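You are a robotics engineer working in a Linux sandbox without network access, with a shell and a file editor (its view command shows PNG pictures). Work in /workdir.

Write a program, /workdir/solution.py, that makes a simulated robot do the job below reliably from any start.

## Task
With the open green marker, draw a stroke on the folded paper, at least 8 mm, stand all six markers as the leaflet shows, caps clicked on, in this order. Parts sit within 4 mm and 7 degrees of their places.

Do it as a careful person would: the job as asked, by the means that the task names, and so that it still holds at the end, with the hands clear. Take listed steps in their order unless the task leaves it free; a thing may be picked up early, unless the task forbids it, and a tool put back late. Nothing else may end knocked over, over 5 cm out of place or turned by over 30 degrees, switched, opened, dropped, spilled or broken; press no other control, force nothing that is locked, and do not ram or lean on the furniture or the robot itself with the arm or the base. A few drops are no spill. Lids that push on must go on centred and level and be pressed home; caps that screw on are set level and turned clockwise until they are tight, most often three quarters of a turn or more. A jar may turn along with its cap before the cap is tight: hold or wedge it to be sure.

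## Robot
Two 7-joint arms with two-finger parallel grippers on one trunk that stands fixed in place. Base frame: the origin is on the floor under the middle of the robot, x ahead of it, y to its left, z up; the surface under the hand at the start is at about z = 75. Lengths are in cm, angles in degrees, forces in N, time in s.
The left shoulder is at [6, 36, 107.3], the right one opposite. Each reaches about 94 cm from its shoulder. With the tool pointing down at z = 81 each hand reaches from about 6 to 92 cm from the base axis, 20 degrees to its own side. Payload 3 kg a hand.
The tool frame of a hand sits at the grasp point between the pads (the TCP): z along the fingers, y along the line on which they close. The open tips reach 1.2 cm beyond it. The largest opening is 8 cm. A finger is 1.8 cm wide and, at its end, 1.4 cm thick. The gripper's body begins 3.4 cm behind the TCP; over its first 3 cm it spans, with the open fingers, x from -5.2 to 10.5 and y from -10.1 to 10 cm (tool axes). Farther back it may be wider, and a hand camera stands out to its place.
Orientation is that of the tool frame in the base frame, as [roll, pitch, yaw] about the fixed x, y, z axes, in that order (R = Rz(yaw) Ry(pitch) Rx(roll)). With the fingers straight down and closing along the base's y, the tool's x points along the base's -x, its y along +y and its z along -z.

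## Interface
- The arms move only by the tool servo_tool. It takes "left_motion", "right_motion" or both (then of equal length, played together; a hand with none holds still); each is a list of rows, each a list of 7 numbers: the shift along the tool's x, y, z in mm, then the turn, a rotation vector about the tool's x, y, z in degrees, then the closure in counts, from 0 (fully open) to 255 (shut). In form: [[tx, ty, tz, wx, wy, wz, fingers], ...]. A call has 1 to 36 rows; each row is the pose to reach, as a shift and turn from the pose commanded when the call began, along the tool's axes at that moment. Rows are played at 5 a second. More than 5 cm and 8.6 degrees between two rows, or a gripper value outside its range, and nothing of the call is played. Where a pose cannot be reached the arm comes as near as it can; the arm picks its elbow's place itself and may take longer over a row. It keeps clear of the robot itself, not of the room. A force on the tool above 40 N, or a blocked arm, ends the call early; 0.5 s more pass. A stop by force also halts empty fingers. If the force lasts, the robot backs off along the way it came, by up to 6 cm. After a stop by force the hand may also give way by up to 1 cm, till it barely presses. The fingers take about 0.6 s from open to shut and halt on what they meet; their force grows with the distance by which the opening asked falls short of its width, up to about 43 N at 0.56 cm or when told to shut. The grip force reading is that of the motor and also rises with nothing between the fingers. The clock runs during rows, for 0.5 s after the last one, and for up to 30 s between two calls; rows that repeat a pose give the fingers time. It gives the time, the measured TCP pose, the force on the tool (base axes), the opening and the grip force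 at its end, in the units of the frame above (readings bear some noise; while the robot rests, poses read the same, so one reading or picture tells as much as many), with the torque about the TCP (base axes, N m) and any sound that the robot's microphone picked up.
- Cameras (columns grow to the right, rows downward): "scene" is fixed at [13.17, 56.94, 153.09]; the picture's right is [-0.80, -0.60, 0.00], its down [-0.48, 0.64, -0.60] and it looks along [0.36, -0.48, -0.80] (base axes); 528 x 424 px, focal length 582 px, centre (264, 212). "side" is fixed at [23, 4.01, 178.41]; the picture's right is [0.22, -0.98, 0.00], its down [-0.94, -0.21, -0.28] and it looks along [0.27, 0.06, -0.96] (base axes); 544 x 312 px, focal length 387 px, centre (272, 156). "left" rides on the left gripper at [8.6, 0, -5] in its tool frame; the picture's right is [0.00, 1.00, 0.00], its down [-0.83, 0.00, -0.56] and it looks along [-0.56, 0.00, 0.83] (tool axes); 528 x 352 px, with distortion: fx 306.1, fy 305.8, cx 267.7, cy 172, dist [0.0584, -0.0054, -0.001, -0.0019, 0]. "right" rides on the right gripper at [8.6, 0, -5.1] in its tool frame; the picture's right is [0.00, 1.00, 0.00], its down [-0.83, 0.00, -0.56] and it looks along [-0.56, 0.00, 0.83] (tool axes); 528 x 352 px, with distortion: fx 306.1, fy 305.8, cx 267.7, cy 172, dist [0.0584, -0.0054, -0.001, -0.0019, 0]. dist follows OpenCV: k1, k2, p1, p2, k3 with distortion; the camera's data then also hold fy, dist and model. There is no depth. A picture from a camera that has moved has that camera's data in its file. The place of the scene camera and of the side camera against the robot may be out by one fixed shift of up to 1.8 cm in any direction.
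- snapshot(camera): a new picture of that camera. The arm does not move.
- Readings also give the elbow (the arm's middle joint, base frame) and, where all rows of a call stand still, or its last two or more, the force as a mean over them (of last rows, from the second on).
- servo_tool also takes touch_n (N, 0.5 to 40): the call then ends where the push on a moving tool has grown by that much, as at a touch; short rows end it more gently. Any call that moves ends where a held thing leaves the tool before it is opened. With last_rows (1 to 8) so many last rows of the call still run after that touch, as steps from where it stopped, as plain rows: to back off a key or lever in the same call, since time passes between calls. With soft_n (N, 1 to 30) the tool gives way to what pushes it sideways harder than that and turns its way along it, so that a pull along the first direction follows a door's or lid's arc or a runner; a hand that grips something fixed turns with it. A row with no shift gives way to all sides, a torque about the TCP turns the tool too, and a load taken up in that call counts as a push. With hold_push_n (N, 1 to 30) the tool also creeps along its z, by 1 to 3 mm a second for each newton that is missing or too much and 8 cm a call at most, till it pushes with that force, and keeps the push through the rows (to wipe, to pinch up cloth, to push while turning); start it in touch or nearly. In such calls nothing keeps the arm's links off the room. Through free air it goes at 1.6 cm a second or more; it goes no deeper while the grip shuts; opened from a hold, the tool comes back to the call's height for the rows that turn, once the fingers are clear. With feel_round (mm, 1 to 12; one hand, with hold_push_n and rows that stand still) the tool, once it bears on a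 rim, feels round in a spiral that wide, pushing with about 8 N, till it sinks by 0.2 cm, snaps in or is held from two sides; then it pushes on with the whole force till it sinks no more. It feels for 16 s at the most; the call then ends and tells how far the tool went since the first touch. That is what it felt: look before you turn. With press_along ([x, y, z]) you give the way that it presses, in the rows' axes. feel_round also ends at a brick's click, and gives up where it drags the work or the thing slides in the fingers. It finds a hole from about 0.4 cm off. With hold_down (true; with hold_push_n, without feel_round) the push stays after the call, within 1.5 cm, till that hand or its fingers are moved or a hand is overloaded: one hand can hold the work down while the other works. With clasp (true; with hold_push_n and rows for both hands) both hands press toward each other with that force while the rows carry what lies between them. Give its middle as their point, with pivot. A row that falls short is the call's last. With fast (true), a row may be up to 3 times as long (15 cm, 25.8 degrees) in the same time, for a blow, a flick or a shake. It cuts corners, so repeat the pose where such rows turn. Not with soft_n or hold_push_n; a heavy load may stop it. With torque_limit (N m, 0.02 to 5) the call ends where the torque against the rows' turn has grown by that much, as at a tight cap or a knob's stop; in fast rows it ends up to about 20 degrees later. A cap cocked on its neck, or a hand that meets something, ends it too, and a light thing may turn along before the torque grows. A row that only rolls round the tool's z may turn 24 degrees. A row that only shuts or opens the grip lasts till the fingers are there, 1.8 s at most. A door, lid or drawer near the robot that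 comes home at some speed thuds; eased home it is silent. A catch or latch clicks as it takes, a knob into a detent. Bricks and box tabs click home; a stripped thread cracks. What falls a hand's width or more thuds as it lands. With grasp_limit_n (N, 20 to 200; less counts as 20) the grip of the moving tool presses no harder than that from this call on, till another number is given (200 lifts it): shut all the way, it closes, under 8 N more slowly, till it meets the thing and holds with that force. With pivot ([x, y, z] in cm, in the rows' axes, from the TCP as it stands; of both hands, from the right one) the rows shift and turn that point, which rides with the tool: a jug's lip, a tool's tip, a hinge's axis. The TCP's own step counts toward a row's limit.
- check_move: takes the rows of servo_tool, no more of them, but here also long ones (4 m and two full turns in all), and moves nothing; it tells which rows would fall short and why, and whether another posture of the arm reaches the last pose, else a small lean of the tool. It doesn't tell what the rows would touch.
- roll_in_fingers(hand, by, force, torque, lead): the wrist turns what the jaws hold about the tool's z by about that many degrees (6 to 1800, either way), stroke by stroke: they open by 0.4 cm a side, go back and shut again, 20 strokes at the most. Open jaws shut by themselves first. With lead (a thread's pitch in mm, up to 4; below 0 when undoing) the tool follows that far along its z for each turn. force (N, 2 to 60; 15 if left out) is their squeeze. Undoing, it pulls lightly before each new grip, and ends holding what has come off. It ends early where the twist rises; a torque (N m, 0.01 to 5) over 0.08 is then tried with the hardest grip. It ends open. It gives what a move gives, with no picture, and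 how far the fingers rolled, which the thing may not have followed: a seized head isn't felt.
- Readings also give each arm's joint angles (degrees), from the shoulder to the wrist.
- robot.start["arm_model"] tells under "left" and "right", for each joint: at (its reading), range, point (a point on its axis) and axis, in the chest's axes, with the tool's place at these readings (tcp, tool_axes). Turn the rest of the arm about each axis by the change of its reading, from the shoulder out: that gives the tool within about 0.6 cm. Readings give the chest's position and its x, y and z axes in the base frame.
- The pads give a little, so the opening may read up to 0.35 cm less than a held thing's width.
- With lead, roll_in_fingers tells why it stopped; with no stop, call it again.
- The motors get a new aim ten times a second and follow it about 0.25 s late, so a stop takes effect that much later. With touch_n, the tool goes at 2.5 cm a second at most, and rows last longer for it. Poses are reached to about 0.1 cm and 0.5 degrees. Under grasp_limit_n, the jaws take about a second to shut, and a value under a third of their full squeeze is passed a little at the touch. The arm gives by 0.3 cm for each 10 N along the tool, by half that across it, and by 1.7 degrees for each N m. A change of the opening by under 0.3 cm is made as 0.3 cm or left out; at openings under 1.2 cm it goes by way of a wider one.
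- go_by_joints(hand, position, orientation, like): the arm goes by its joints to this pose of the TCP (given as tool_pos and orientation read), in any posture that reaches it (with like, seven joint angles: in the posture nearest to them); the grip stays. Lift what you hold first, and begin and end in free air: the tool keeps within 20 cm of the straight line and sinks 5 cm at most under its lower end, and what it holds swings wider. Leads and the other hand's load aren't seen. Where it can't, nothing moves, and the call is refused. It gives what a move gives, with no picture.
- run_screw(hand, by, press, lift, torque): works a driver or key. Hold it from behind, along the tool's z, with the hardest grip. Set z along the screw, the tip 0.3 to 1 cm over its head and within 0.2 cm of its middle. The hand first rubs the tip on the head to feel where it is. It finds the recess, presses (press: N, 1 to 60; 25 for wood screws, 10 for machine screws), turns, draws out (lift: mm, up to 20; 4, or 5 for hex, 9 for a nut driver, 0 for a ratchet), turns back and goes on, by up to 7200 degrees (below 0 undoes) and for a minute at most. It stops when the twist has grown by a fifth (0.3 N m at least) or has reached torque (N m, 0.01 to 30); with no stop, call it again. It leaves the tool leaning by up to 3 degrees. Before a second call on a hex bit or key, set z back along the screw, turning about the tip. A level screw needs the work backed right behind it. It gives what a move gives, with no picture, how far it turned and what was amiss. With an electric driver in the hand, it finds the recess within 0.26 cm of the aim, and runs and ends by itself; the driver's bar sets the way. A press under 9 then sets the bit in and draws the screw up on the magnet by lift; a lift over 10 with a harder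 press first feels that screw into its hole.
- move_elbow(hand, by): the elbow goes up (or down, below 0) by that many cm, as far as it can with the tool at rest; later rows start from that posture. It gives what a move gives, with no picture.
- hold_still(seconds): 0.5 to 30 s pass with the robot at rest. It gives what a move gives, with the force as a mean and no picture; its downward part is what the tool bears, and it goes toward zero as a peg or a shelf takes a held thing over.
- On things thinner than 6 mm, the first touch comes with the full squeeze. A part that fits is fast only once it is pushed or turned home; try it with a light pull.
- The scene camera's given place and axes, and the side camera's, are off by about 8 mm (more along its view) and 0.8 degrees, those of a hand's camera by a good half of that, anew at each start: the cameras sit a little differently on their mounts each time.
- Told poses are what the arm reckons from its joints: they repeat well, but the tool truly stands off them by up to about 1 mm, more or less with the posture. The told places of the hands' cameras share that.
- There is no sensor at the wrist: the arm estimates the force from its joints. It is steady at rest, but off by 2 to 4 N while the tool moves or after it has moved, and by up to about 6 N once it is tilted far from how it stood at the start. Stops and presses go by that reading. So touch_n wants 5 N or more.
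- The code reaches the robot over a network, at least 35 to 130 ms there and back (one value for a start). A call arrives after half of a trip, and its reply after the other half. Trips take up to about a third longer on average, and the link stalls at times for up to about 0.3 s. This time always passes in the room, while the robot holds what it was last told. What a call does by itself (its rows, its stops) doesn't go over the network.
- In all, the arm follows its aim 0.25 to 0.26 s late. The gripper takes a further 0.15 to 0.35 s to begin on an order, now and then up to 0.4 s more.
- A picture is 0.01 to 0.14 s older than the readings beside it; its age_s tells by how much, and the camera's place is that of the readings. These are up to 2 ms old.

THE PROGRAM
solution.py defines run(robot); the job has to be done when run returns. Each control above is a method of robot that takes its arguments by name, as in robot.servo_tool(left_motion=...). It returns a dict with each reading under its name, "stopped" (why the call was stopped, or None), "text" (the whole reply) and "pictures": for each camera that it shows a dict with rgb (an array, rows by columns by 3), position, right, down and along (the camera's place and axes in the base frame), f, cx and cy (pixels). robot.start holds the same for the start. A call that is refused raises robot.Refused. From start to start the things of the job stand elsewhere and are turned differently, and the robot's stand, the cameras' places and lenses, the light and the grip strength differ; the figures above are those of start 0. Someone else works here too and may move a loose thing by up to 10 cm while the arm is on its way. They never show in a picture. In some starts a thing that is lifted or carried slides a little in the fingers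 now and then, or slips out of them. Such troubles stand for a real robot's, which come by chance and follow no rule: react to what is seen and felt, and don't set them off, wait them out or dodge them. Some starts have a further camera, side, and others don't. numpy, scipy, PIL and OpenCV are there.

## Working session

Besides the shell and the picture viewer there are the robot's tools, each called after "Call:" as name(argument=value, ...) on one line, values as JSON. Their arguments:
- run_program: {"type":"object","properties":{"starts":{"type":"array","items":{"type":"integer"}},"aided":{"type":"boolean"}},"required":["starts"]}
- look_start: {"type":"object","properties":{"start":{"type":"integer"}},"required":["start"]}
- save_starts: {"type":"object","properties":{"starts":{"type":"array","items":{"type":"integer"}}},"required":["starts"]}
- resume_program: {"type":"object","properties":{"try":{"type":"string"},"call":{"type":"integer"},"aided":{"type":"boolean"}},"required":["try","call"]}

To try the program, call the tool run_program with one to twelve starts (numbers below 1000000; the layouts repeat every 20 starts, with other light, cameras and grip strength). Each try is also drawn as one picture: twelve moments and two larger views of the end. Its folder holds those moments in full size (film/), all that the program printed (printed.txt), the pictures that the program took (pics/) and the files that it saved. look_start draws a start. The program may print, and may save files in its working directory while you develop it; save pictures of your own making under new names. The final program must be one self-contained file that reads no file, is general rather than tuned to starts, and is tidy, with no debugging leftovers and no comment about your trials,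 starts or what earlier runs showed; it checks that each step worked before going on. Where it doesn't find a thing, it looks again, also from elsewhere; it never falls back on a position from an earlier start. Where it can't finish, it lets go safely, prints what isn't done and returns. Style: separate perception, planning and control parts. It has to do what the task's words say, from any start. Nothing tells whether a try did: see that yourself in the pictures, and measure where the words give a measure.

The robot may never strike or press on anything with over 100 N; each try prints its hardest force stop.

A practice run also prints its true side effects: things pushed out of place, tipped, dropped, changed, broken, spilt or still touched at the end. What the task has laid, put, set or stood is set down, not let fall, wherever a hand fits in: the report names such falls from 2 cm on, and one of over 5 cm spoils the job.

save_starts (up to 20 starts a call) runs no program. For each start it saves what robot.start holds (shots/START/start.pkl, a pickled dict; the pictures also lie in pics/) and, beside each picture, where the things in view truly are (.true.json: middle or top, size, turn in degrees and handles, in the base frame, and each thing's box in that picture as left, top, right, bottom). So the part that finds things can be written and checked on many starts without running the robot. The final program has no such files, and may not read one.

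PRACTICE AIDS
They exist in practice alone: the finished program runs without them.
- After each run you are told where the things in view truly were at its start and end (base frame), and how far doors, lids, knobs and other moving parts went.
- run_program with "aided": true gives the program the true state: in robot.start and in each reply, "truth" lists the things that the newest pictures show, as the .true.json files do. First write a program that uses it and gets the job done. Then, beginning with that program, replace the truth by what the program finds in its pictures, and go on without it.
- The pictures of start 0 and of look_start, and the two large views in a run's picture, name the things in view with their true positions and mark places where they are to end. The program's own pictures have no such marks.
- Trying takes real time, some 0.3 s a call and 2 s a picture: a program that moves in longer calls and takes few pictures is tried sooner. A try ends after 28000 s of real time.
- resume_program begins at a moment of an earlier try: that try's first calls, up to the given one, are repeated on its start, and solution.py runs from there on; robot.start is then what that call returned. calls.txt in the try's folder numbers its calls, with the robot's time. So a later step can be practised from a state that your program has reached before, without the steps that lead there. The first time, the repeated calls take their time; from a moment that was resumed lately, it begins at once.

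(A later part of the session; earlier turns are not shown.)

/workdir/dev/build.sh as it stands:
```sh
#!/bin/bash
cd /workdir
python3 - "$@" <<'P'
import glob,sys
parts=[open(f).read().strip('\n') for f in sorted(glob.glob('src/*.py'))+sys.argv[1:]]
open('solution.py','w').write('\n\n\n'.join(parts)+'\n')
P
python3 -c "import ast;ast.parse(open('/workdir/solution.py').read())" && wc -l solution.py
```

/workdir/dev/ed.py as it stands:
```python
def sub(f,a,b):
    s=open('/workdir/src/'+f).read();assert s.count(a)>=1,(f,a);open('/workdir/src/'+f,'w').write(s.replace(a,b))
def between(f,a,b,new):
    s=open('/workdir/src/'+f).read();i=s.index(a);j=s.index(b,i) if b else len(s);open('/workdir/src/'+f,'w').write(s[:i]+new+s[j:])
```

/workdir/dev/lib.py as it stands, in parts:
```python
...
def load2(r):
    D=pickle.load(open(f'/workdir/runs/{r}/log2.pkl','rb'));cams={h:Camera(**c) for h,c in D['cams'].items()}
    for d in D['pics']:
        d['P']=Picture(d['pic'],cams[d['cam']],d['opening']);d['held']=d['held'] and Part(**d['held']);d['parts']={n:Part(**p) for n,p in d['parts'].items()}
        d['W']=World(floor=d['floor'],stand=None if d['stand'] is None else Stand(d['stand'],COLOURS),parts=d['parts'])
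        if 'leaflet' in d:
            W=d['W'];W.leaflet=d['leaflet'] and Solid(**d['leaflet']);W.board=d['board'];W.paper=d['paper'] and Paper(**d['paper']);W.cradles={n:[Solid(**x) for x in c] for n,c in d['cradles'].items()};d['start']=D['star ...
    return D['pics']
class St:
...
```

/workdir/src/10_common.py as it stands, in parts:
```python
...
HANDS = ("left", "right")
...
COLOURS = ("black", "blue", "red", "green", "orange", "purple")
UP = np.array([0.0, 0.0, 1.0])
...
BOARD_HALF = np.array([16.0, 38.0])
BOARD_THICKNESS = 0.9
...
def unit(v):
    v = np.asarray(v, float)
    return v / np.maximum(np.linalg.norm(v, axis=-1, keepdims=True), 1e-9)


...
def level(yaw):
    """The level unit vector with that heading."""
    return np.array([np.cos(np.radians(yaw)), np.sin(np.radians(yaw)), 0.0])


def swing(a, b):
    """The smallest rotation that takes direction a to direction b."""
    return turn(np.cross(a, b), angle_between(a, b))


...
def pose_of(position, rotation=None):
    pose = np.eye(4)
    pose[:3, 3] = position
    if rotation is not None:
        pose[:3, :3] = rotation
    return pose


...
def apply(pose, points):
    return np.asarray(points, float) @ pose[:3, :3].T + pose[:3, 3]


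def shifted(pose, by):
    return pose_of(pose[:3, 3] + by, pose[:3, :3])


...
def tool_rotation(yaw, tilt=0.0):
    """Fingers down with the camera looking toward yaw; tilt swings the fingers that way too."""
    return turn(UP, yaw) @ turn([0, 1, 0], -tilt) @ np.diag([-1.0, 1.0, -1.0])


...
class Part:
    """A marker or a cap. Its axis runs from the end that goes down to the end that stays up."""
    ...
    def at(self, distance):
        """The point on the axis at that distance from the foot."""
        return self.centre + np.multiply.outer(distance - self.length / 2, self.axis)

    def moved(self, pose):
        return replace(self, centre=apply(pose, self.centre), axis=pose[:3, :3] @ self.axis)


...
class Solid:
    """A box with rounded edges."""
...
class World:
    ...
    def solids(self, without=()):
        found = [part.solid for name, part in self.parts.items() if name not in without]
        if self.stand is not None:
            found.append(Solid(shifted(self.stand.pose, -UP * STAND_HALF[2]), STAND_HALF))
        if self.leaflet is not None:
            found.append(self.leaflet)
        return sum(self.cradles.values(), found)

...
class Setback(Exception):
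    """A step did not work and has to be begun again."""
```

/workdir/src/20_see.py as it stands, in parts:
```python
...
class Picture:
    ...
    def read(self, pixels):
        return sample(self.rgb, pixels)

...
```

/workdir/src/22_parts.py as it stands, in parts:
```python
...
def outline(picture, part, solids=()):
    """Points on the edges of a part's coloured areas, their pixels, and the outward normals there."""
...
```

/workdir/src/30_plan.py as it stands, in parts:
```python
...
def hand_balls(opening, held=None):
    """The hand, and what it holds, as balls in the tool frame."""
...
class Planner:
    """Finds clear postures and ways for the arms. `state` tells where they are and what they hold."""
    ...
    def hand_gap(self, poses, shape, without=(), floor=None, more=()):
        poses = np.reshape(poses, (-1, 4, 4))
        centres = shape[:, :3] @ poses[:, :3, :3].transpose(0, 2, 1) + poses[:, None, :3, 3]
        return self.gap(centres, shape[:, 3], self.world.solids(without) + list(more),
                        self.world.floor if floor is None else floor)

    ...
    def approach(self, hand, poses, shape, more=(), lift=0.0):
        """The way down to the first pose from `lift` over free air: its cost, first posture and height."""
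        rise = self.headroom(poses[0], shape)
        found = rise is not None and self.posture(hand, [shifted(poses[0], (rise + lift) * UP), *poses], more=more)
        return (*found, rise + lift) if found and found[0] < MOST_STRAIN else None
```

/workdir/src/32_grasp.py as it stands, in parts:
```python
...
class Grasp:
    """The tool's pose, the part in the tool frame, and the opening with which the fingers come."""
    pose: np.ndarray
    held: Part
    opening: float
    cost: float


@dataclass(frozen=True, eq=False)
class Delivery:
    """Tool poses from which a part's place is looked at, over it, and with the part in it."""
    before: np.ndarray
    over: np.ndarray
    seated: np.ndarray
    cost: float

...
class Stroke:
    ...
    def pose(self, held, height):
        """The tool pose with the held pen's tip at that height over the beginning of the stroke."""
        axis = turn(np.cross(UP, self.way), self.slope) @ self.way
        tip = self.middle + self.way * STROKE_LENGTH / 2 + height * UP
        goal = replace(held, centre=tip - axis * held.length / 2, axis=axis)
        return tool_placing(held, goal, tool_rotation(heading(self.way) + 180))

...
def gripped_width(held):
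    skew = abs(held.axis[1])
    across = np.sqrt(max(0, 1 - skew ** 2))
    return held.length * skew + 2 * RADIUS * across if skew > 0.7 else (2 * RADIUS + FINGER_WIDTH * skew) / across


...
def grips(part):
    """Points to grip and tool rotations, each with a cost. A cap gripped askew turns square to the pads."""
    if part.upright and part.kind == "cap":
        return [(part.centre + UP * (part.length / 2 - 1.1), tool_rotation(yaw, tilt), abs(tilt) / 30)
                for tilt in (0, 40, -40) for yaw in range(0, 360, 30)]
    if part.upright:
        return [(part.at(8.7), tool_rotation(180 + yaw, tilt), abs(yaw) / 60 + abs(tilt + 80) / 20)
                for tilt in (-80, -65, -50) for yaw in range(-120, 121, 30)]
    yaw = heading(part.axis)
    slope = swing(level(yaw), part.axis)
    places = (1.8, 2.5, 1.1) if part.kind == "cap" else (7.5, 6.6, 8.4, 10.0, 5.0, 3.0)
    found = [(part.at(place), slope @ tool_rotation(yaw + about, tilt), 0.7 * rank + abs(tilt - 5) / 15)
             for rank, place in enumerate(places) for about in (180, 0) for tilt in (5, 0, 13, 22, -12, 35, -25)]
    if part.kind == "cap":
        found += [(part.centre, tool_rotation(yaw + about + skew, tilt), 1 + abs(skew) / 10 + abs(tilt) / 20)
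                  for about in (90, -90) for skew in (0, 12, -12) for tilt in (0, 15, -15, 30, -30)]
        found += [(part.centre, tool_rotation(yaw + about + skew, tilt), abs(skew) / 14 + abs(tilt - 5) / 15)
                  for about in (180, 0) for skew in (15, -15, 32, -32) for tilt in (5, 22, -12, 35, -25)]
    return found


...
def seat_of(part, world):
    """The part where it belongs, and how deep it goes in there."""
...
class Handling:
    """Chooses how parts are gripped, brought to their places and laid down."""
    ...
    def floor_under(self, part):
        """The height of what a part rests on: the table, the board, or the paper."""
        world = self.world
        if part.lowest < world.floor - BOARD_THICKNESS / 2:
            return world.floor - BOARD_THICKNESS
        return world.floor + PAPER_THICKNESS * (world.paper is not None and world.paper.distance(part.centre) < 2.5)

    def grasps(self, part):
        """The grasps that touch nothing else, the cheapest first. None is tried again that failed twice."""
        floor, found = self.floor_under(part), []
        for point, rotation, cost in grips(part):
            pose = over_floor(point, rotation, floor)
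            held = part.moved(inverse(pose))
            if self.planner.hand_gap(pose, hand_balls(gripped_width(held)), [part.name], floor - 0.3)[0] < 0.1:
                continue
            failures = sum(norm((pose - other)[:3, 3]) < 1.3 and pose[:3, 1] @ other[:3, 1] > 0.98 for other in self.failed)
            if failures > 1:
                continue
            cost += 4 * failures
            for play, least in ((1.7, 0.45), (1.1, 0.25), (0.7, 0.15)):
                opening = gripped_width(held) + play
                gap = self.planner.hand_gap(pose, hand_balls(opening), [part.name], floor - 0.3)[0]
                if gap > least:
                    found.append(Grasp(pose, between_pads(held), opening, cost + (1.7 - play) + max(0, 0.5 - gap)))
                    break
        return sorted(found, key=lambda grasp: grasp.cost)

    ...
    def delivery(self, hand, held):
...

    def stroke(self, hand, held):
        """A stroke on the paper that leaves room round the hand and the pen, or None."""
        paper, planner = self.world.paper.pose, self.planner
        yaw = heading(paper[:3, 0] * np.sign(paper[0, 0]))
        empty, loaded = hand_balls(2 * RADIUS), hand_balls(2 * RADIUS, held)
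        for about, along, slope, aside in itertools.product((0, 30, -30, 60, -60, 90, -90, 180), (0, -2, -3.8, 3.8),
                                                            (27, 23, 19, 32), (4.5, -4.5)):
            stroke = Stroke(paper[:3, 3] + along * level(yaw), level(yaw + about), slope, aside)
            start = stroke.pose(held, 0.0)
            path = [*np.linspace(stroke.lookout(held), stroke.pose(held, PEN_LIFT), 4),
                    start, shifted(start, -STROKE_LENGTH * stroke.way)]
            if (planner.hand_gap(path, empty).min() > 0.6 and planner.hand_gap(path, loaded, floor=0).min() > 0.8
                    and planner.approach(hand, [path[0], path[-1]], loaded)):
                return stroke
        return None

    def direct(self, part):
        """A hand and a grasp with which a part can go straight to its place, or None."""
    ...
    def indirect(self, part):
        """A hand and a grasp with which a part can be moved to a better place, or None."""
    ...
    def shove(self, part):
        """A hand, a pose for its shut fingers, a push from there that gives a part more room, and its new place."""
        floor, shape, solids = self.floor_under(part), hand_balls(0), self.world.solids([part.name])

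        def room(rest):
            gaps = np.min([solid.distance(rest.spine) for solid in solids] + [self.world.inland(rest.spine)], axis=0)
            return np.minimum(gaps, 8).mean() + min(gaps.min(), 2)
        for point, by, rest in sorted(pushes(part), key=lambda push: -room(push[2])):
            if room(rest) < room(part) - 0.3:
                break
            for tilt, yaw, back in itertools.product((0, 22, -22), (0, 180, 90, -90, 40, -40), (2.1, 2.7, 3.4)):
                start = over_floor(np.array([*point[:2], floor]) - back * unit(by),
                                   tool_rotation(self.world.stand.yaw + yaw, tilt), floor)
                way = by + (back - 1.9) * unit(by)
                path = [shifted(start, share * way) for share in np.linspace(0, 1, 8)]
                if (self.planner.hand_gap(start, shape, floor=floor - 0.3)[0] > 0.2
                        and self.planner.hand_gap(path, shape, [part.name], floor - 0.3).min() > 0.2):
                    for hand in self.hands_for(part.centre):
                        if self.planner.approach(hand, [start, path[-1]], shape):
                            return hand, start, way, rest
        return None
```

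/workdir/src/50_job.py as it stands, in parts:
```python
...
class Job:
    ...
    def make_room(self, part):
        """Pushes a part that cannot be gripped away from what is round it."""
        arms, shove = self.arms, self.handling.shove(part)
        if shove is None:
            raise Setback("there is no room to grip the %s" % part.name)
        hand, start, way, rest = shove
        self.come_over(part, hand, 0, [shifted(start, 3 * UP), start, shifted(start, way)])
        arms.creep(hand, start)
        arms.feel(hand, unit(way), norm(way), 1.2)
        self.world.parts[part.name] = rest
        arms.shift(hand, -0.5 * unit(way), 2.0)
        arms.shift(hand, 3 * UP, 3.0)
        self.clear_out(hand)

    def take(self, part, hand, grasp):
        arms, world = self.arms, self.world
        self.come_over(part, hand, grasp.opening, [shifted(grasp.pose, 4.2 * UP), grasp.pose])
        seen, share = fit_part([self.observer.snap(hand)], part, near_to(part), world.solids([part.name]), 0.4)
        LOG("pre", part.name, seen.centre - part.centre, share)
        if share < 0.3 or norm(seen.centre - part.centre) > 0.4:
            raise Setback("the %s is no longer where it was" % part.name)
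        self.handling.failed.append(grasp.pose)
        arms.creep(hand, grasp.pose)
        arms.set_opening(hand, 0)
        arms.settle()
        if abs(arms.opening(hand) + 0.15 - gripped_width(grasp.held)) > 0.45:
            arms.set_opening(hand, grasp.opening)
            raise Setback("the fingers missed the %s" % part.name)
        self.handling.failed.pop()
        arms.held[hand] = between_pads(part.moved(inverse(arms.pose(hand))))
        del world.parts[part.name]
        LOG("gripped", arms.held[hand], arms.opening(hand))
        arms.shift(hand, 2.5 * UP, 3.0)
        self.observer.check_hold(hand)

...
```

```bash
cd /workdir; for f in runs/020*/debug.txt; do echo $(dirname $f | cut -c10-) $(grep -oP " in \[[^]]*\] \S+" $f | sed -E 's/ in \[ *0\. +0\. +0\. *\] //; s/ in \[([^]]*)\] /(\1)/; s/ +/,/g'); done | cut -c1-220; cat > /tmp/e3.py <<'E'
exec(open('/workdir/dev/ed.py').read())
sub('32_grasp.py','''        return [(part.at(8.7), tool_rotation(180 + yaw, tilt), abs(yaw) / 60 + abs(tilt + 80) / 20)
''','''        return [(part.at(8.7), swing(UP, part.axis) @ tool_rotation(180 + yaw, tilt), abs(yaw) / 60 + abs(tilt + 80) / 20)
''')
E
python3 /tmp/e3.py; cat > dev/t26.py <<'E'
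exec(open('/workdir/dev/lib.py').read())
d=load2('018_start33')[-1];W=d['W'];print(W.stand.pose[:3,3],list(W.parts))
pl=Planner(d['start'],W,St());H=Handling(pl);cam=d['P'].camera
for ax in ([0,0,1],[-.017,-.284,.959],[.28,0,.96],[-.28,0,.96]):
    ax=unit(ax);p=Part('open','red',apply(W.board,[-5,0,0])+6.9*ax,ax);W.parts[p.name]=p
    h,g=H.direct(p);o=[]
    for up in (4.2*UP,4.2*ax,7*ax,3*ax-5*g.pose[:3,2],-5*g.pose[:3,2]):
        told=shifted(g.pose,up)@cam.mount
        P=Picture(dict(rgb=d['P'].rgb,position=told[:3,3],right=told[:3,0],down=told[:3,1],along=told[:3,2],f=306,cx=267,cy=172),cam,g.opening)
        o.append(len(outline(P,p,W.solids([p.name]))[0]))
    print(ax,h,g.held.axis,g.pose[:3,2],o)
E
python3 dev/t26.py
```

```text
start63 -0.02 0.07 0.02 2.70 (-0.17,0.,0.,)-0.05 0.05 2.77 (-0.17,0.,0.,)0.38 -0.00 0.05 0.02 0.03 -0.02
start70 0.03 3.23 0.02 0.02 0.16 0.07 0.10 0.00 0.08 0.11 0.02
start76 0.05 0.02 0.03 -0.01 0.03 0.07 0.02 0.02 0.13 0.01 0.06
start81 0.01 0.00 -0.02 0.04 0.00 0.02 0.06 0.01 -0.00 0.01 -0.02
start84 -0.02 0.00 0.01 0.01 0.03 0.05 0.08 0.03 0.17 0.06 0.03
start87 0.01 0.03 0.06 2.78 (-0.17,0.,0.,)0.03 -0.01 2.83 (-0.17,0.,0.,)0.05 0.02 0.10 0.04 0.03 0.06
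start89 0.02 -0.01 0.04 0.01 0.01 0.02 -0.05 0.05 0.05 0.11 0.03
start94 -0.03 0.01 0.02 -0.03 0.05 0.15 0.01 -0.06
[57.99 -3.97 80.13] ['black marker', 'orange marker', 'blue cap', 'red cap']
[0. 0. 1.] right [ 0.98  0.   -0.17] [ 0.98 -0.   -0.17] [83, 83, 40, 145, 170]
[-0.02 -0.28  0.96] right [ 0.98 -0.   -0.17] [ 0.01 -0.89 -0.45] [94, 84, 39, 143, 168]
[0.28 0.   0.96] right [ 0.98  0.   -0.17] [ 0.9  -0.   -0.44] [95, 84, 40, 144, 168]
[-0.28  0.    0.96] right [ 0.91 -0.   -0.42] [ 0.99 -0.   -0.15] [22, 114, 105, 124, 154]
```

```bash
cd /workdir; cat > /tmp/e4.py <<'E'
exec(open('/workdir/dev/ed.py').read())
sub('32_grasp.py','''    opening: float
    cost: float

''','''    opening: float
    cost: float

    @property
    def before(self):
        """From where the fingers come: from behind to a standing marker, else from above."""
        if self.held.kind != "cap" and self.held.moved(self.pose).upright:
            return self.pose @ pose_of([0, 0, -4.5])
        return shifted(self.pose, 4.2 * UP)

''')
sub('50_job.py','[shifted(grasp.pose, 4.2 * UP), grasp.pose]','[grasp.before, grasp.pose]')
sub('32_grasp.py','''    def grasps(self, part):
''','''    def gap_near(self, part, poses, opening, touching=True):
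        """The least room round the hand where it comes down to a part, which itself may be touched."""
        floor = self.floor_under(part)
        board = Solid(shifted(self.world.board, -UP * BOARD_THICKNESS), np.array([*BOARD_HALF, BOARD_THICKNESS]))
        return self.planner.hand_gap(poses, hand_balls(opening), [part.name] * touching, floor - 0.3,
                                     [board] * bool(floor < self.world.floor)).min()

    def grasps(self, part):
''')
sub('32_grasp.py','self.planner.hand_gap(pose, hand_balls(gripped_width(held)), [part.name], floor - 0.3)[0] < 0.1','self.gap_near(part, pose, gripped_width(held)) < 0.1')
sub('32_grasp.py','self.planner.hand_gap(pose, hand_balls(opening), [part.name], floor - 0.3)[0]','self.gap_near(part, pose, opening)')
sub('32_grasp.py','''                if (self.planner.hand_gap(start, shape, floor=floor - 0.3)[0] > 0.2
                        and self.planner.hand_gap(path, shape, [part.name], floor - 0.3).min() > 0.2):
''','''                if self.gap_near(part, start, 0, touching=False) > 0.2 and self.gap_near(part, path, 0) > 0.2:
''')
sub('32_grasp.py','''floor, shape, solids = self.floor_under(part), hand_balls(0), self.world.solids([part.name])''','''floor, solids = self.floor_under(part), self.world.solids([part.name])''')
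sub('32_grasp.py','self.planner.approach(hand, [start, path[-1]], shape):','self.planner.approach(hand, [start, path[-1]], hand_balls(0)):')
sub('32_grasp.py','''    def stroke(self, hand, held):
''','''    def is_place_free(self, part):
        """Whether a part could be brought to its place if it lay well in the fingers."""
        held = replace(part, centre=np.zeros(3), axis=np.array([1.0, 0.0, 0.0]))
        return any(self.delivery(hand, held) for hand in HANDS)

    def stroke(self, hand, held):
''')
sub('50_job.py','''        arms, shove = self.arms, self.handling.shove(part)
''','''        if not self.handling.is_place_free(part):
            raise Setback("the way to the place of the %s is blocked" % part.name)
        arms, shove = self.arms, self.handling.shove(part)
''')
E
python3 /tmp/e4.py; cat > dev/t27.py <<'E'
exec(open('/workdir/dev/lib.py').read())
d=load2('018_start33')[-1];W=d['W'];pl=Planner(d['start'],W,St());H=Handling(pl)
for c in COLOURS:W.parts[c+' marker']=seat_of(Part('open',c,np.zeros(3),UP),W)[0]
for x,y,yaw in ((18.4,-28,0),(17,-28,90),(17.2,-20,90),(18,-24,45),(0,-39,0),(-17,-20,90),(-17.2,10,80)):
    p=Part('cap','green',apply(W.board,[x,y,-.1]),level(yaw));W.parts[p.name]=p;t=time.time()
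    a=H.direct(p);b=not a and H.indirect(p);s=not a and not b and H.shove(p)
    print(x,y,yaw,len(H.grasps(p)),bool(a),bool(b),s and s[2],H.is_place_free(p),round(time.time()-t,1))
W.parts['red marker']=Part('open','red',apply(W.board,[-4.5,0,6.9]),UP);print(H.is_place_free(p))
E
python3 dev/t27.py
```

```text
18.4 -28 0 56 True False False True 0.8
17 -28 90 3 False True False True 1.0
17.2 -20 90 3 False True False True 1.0
18 -24 45 13 True False False True 0.6
0 -39 0 3 False True False True 1.0
-17 -20 90 3 False True False True 1.0
-17.2 10 80 6 False True False True 1.4
False
```

```bash
cd /workdir; sed -i 's/ in \\((\.\*?)\\) (\\S+)/ in \\[(.*?)\\] (\\S+)/; s/a==.0 0 0./"17" not in a and "34" not in a/' dev/rep.py; dev/build.sh dev/hook.py dev/faults.py
```

```text
2419 solution.py
```

Call:
run_program(starts=[94,105,108,112,117], aided=true)

```text
start 94: the program ran to its end; ended at 1355 s after 834 calls; force stops 0; side effects: none; picture: runs/021_start94/film.png
truly, at the start (base frame, cm): open green marker middle [52.4, 22.0, 77.5], turned -90.0 degrees; folded paper middle [52.0, 1.1, 76.0], its own corners [[45.7, 4.7, 75.9], [45.7, -2.4, 76.1], [58.1, -2.7, 76.1], [58.1, 5.0, 75.9]], 40% lying open; open black marker middle [52.4, 27.5, 77.5], turned -90.0 degrees; open blue marker middle [52.4, -31.0, 77.5], turned -90.0 degrees; open red marker middle [52.4, -25.5, 77.5], turned -90.0 degrees; open orange marker middle [52.4, 33.0, 77.5], turned -90.0 degrees; capped purple marker middle [52.7, -20.0, 77.5], turned -90.0 degrees; loose black cap middle [66.2, -18.4, 76.7], turned -57.0 degrees; loose blue cap middle [67.0, 33.5, 76.7], turned -42.0 degrees; loose red cap middle [71.4, 26.8, 76.7], turned 58.0 degrees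; loose green cap middle [69.3, -25.6, 76.7], turned -44.0 degrees; loose orange cap middle [61.7, -31.4, 76.7], turned 62.0 degrees; marker stand middle [68.0, 1.0, 78.0], turned -90.0 degrees; trying board middle [59.0, 1.0, 76.3], turned -90.0 degrees
truly, at the end (base frame, cm): open green marker middle [68.6, -1.2, 84.0], turned -90.0 degrees; folded paper middle [52.0, 1.1, 76.0], its own corners [[45.7, 4.7, 75.9], [45.8, -2.4, 76.1], [58.2, -2.7, 76.1], [58.1, 5.0, 75.9]], 40% lying open; open black marker middle [68.6, 12.2, 84.0], turned -90.0 degrees; open blue marker middle [68.5, 7.7, 84.0], turned -90.0 degrees; open red marker middle [68.6, 3.2, 84.0], turned -4.0 degrees; open orange marker middle [68.5, -5.8, 84.0], turned -90.0 degrees; capped purple marker middle [68.6, -10.2, 84.3], turned -90.0 degrees; loose black cap middle [68.6, 12.2, 89.9], turned -168.0 degrees; loose blue cap middle [68.5, 7.7, 89.9], turned -168.0 degrees; loose red cap middle [68.6, 3.2, 89.9], turned 167.0 degrees; loose green cap middle [68.6, -1.2, 89.9], turned 165.0 degrees; loose orange cap middle [68.5, -5.8, 89.9], turned 144.0 degrees
truly, parts that move: plus key slides from 0 (shut) to 2 (open) mm: -0 at the start, -0 to -0 on the way, -0 at the end
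Setback: the paper is no longer where it was
Setback: the orange marker is no longer where it was
Setback: fault
Setback: fault
The stroke is drawn and all six markers stand capped.

start 105: the program ran to its end; ended at 1293 s after 839 calls; force stops 0; side effects: none; picture: runs/021_start105/film.png
truly, at the start (base frame, cm): open green marker middle [52.4, 22.0, 77.5], turned -90.0 degrees; folded paper middle [52.0, 1.1, 76.0], its own corners [[45.7, 4.7, 75.9], [45.7, -2.4, 76.1], [58.1, -2.7, 76.1], [58.1, 5.0, 75.9]], 40% lying open; open black marker middle [52.4, 27.5, 77.5], turned -90.0 degrees; open blue marker middle [52.4, -31.0, 77.5], turned -90.0 degrees; open red marker middle [52.4, -25.5, 77.5], turned -90.0 degrees; open orange marker middle [52.4, 33.0, 77.5], turned -90.0 degrees; capped purple marker middle [52.7, -20.0, 77.5], turned -90.0 degrees; loose black cap middle [67.3, -18.2, 76.7], turned 1.0 degrees; loose blue cap middle [67.0, 30.5, 77.6], turned -90.0 degrees; loose red cap middle [71.2, 24.1, 76.7], turned -72.0 degrees; loose green cap middle [67.0, -25.5, 77.6], turned -90.0 degrees; loose orange cap middle [62.3, -29.1, 76.7], turned 40.0 degrees; marker stand middle [68.0, 1.0, 78.0], turned -90.0 degrees; trying board middle [59.0, 1.0, 76.3], turned -90.0 degrees; small whiteboard middle [78.5, 55.0, 75.4], turned -87.0 degrees
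truly, at the end (base frame, cm): open green marker middle [68.0, 1.8, 84.0], turned -91.0 degrees; folded paper middle [52.0, 1.1, 76.0], its own corners [[45.7, 4.7, 75.9], [45.7, -2.4, 76.1], [58.1, -2.7, 76.1], [58.0, 5.0, 75.9]], 40% lying open; open black marker middle [68.3, 15.2, 84.0], turned -91.0 degrees; open blue marker middle [68.2, 10.7, 84.0], turned -92.0 degrees; open red marker middle [68.0, 6.3, 84.0], turned -91.0 degrees; open orange marker middle [68.0, -2.7, 84.0], turned -91.0 degrees; capped purple marker middle [67.8, -7.2, 84.3], turned -91.0 degrees; loose black cap middle [68.3, 15.2, 89.9], turned 104.0 degrees; loose blue cap middle [68.2, 10.7, 89.9], turned -50.0 degrees; loose red cap middle [68.0, 6.3, 89.9], turned 162.0 degrees; loose green cap middle [68.0, 1.8, 89.9], turned -61.0 degrees; loose orange cap middle [68.0, -2.7, 89.9], turned -172.0 degrees
truly, parts that move: plus key slides from 0 (shut) to 2 (open) mm: -0 at the start, -0 to -0 on the way, -0 at the end
Setback: the green marker is no longer where it was
Setback: the paper is no longer where it was
Setback: fault
Setback: fault
The stroke is drawn and all six markers stand capped.

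start 108: the program ran to its end; ended at 1222 s after 761 calls; force stops 0; side effects: none; picture: runs/021_start108/film.png
truly, at the start (base frame, cm): open green marker middle [42.4, 22.0, 77.5], turned -90.0 degrees; folded paper middle [42.0, 1.1, 76.0], its own corners [[35.7, 4.7, 75.9], [35.7, -2.4, 76.1], [48.1, -2.7, 76.1], [48.1, 5.0, 75.9]], 40% lying open; open black marker middle [42.4, 27.5, 77.5], turned -90.0 degrees; open blue marker middle [42.4, -31.0, 77.5], turned -90.0 degrees; open red marker middle [42.4, -25.5, 77.5], turned -90.0 degrees; open orange marker middle [42.4, 33.0, 77.5], turned -90.0 degrees; capped purple marker middle [42.7, -20.0, 77.5], turned -90.0 degrees; loose black cap middle [53.5, -17.1, 76.7], turned 53.0 degrees; loose blue cap middle [54.5, 27.2, 76.7], turned -39.0 degrees; loose red cap middle [61.2, 19.8, 76.7], turned 56.0 degrees; loose green cap middle [60.1, -26.5, 76.7], turned -77.0 degrees; loose orange cap middle [53.9, -28.8, 76.7], turned 20.0 degrees; marker stand middle [58.0, 1.0, 78.0], turned -90.0 degrees; trying board middle [49.0, 1.0, 76.3], turned -90.0 degrees; marker stand leaflet middle [81.3, 10.6, 88.3], turned -90.0 degrees
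truly, at the end (base frame, cm): open green marker middle [58.6, -1.3, 84.0], turned -90.0 degrees; folded paper middle [41.9, 1.1, 76.0], its own corners [[35.6, 4.7, 75.9], [35.7, -2.4, 76.1], [48.1, -2.7, 76.1], [48.0, 5.0, 75.9]], 39% lying open; open black marker middle [58.5, 12.2, 84.0], turned -90.0 degrees; open blue marker middle [58.7, 7.8, 84.0], turned -90.0 degrees; open red marker middle [58.6, 3.3, 84.0], turned -90.0 degrees; open orange marker middle [58.6, -5.7, 84.0], turned -90.0 degrees; capped purple marker middle [58.6, -10.2, 84.3], turned -90.0 degrees; loose black cap middle [58.5, 12.2, 89.9], turned 178.0 degrees; loose blue cap middle [58.7, 7.8, 89.9], turned 163.0 degrees; loose red cap middle [58.6, 3.3, 89.9], turned -166.0 degrees; loose green cap middle [58.6, -1.3, 89.9], turned 168.0 degrees; loose orange cap middle [58.6, -5.7, 89.9], turned -167.0 degrees
truly, parts that move: top desk drawer slides from 0 (shut) to 340 (open) mm: 0 at the start, 0 to 0 on the way, 0 at the end
Setback: the paper is no longer where it was
Setback: the orange marker is no longer where it was
The stroke is drawn and all six markers stand capped.

start 112: the program ran to its end; ended at 1413 s after 889 calls; force stops 0; side effects: none; picture: runs/021_start112/film.png
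truly, at the start (base frame, cm): open green marker middle [47.4, 22.0, 77.5], turned -90.0 degrees; folded paper middle [47.0, 1.1, 76.0], its own corners [[40.7, 4.7, 75.9], [40.7, -2.4, 76.1], [53.1, -2.7, 76.1], [53.1, 5.0, 75.9]], 40% lying open; open black marker middle [47.4, 27.5, 77.5], turned -90.0 degrees; open blue marker middle [47.4, -31.0, 77.5], turned -90.0 degrees; open red marker middle [47.4, -25.5, 77.5], turned -90.0 degrees; open orange marker middle [47.4, 33.0, 77.5], turned -90.0 degrees; capped purple marker middle [47.7, -20.0, 77.5], turned -90.0 degrees; loose black cap middle [62.9, -15.3, 76.7], turned 23.0 degrees; loose blue cap middle [60.9, 34.0, 76.7], turned -23.0 degrees; loose red cap middle [65.4, 28.3, 76.7], turned -5.0 degrees; loose green cap middle [65.3, -28.9, 76.7], turned -42.0 degrees; loose orange cap middle [61.2, -33.7, 76.7], turned -49.0 degrees; marker stand middle [63.0, 1.0, 78.0], turned -90.0 degrees; marker stand leaflet middle [83.0, 11.1, 88.3], turned -92.0 degrees; small whiteboard middle [73.5, 55.0, 75.4], turned -87.0 degrees; trying board middle [54.0, 1.0, 76.3], turned -90.0 degrees
truly, at the end (base frame, cm): open green marker middle [63.7, -1.3, 84.0], turned -90.0 degrees; folded paper middle [47.0, 1.1, 76.0], its own corners [[40.6, 4.7, 75.9], [40.7, -2.4, 76.1], [53.1, -2.7, 76.1], [53.0, 5.0, 75.9]], 39% lying open; open black marker middle [63.6, 12.2, 84.0], turned -79.0 degrees; open blue marker middle [63.6, 7.8, 84.0], turned -90.0 degrees; open red marker middle [63.6, 3.3, 84.0], turned -90.0 degrees; open orange marker middle [63.5, -5.7, 84.0], turned 19.0 degrees; capped purple marker middle [63.6, -10.2, 84.3], turned -94.0 degrees; loose black cap middle [63.6, 12.2, 89.9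], turned 160.0 degrees; loose blue cap middle [63.6, 7.8, 89.9], turned -167.0 degrees; loose red cap middle [63.6, 3.3, 89.9], turned -174.0 degrees; loose green cap middle [63.7, -1.3, 89.9], turned 163.0 degrees; loose orange cap middle [63.5, -5.7, 89.9], turned 165.0 degrees
truly, parts that move: top desk drawer slides from 0 (shut) to 340 (open) mm: 0 at the start, 0 to 0 on the way, 0 at the end
Setback: there is no room to draw with the marker held like this
Setback: the orange marker is no longer where it was
Setback: fault
Setback: fault
The stroke is drawn and all six markers stand capped.

start 117: the program ran to its end; ended at 1446 s after 914 calls; force stops 0; side effects: none; picture: runs/021_start117/film.png
truly, at the start (base frame, cm): open green marker middle [52.4, 12.0, 77.5], turned -90.0 degrees; folded paper middle [52.0, -8.9, 76.0], its own corners [[45.7, -5.3, 75.9], [45.7, -12.4, 76.1], [58.1, -12.7, 76.1], [58.1, -5.0, 75.9]], 40% lying open; open black marker middle [52.4, 17.5, 77.5], turned -90.0 degrees; open blue marker middle [52.4, -41.0, 77.5], turned -90.0 degrees; open red marker middle [52.4, -35.5, 77.5], turned -90.0 degrees; open orange marker middle [52.4, 23.0, 77.5], turned -90.0 degrees; capped purple marker middle [52.8, -30.0, 77.5], turned -90.0 degrees; loose black cap middle [59.9, -22.5, 76.7], turned 57.0 degrees; loose blue cap middle [64.6, 20.1, 76.7], turned -23.0 degrees; loose red cap middle [71.1, 9.1, 76.7], turned -40.0 degrees; loose green cap middle [69.5, -34.2, 76.7], turned -59.0 degrees; loose orange cap middle [70.2, -40.7, 76.7], turned 11.0 degrees; trying board middle [59.0, -9.0, 76.3], turned -90.0 degrees; marker stand middle [68.0, -9.0, 78.0], turned -90.0 degrees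; marker stand leaflet middle [88.8, 0.3, 88.3], turned -86.0 degrees
truly, at the end (base frame, cm): open green marker middle [68.7, -11.3, 84.0], turned -96.0 degrees; folded paper middle [52.0, -8.9, 76.0], its own corners [[45.7, -5.3, 75.9], [45.7, -12.4, 76.1], [58.1, -12.7, 76.1], [58.1, -5.1, 75.9]], 40% lying open; open black marker middle [68.5, 2.2, 84.0], turned -90.0 degrees; open blue marker middle [68.6, -2.3, 84.0], turned -90.0 degrees; open red marker middle [68.6, -6.8, 84.0], turned -68.0 degrees; open orange marker middle [68.5, -15.8, 84.0], turned -90.0 degrees; capped purple marker middle [68.6, -20.3, 84.3], turned -96.0 degrees; loose black cap middle [68.5, 2.2, 89.9], turned -160.0 degrees; loose blue cap middle [68.6, -2.3, 89.9], turned -155.0 degrees; loose red cap middle [68.6, -6.8, 89.9], turned -169.0 degrees; loose green cap middle [68.7, -11.3, 89.9], turned -171.0 degrees; loose orange cap middle [68.5, -15.8, 89.9], turned -170.0 degrees
Setback: fault
Setback: fault
Setback: there is no way to the stand
The stroke is drawn and all six markers stand capped.
```

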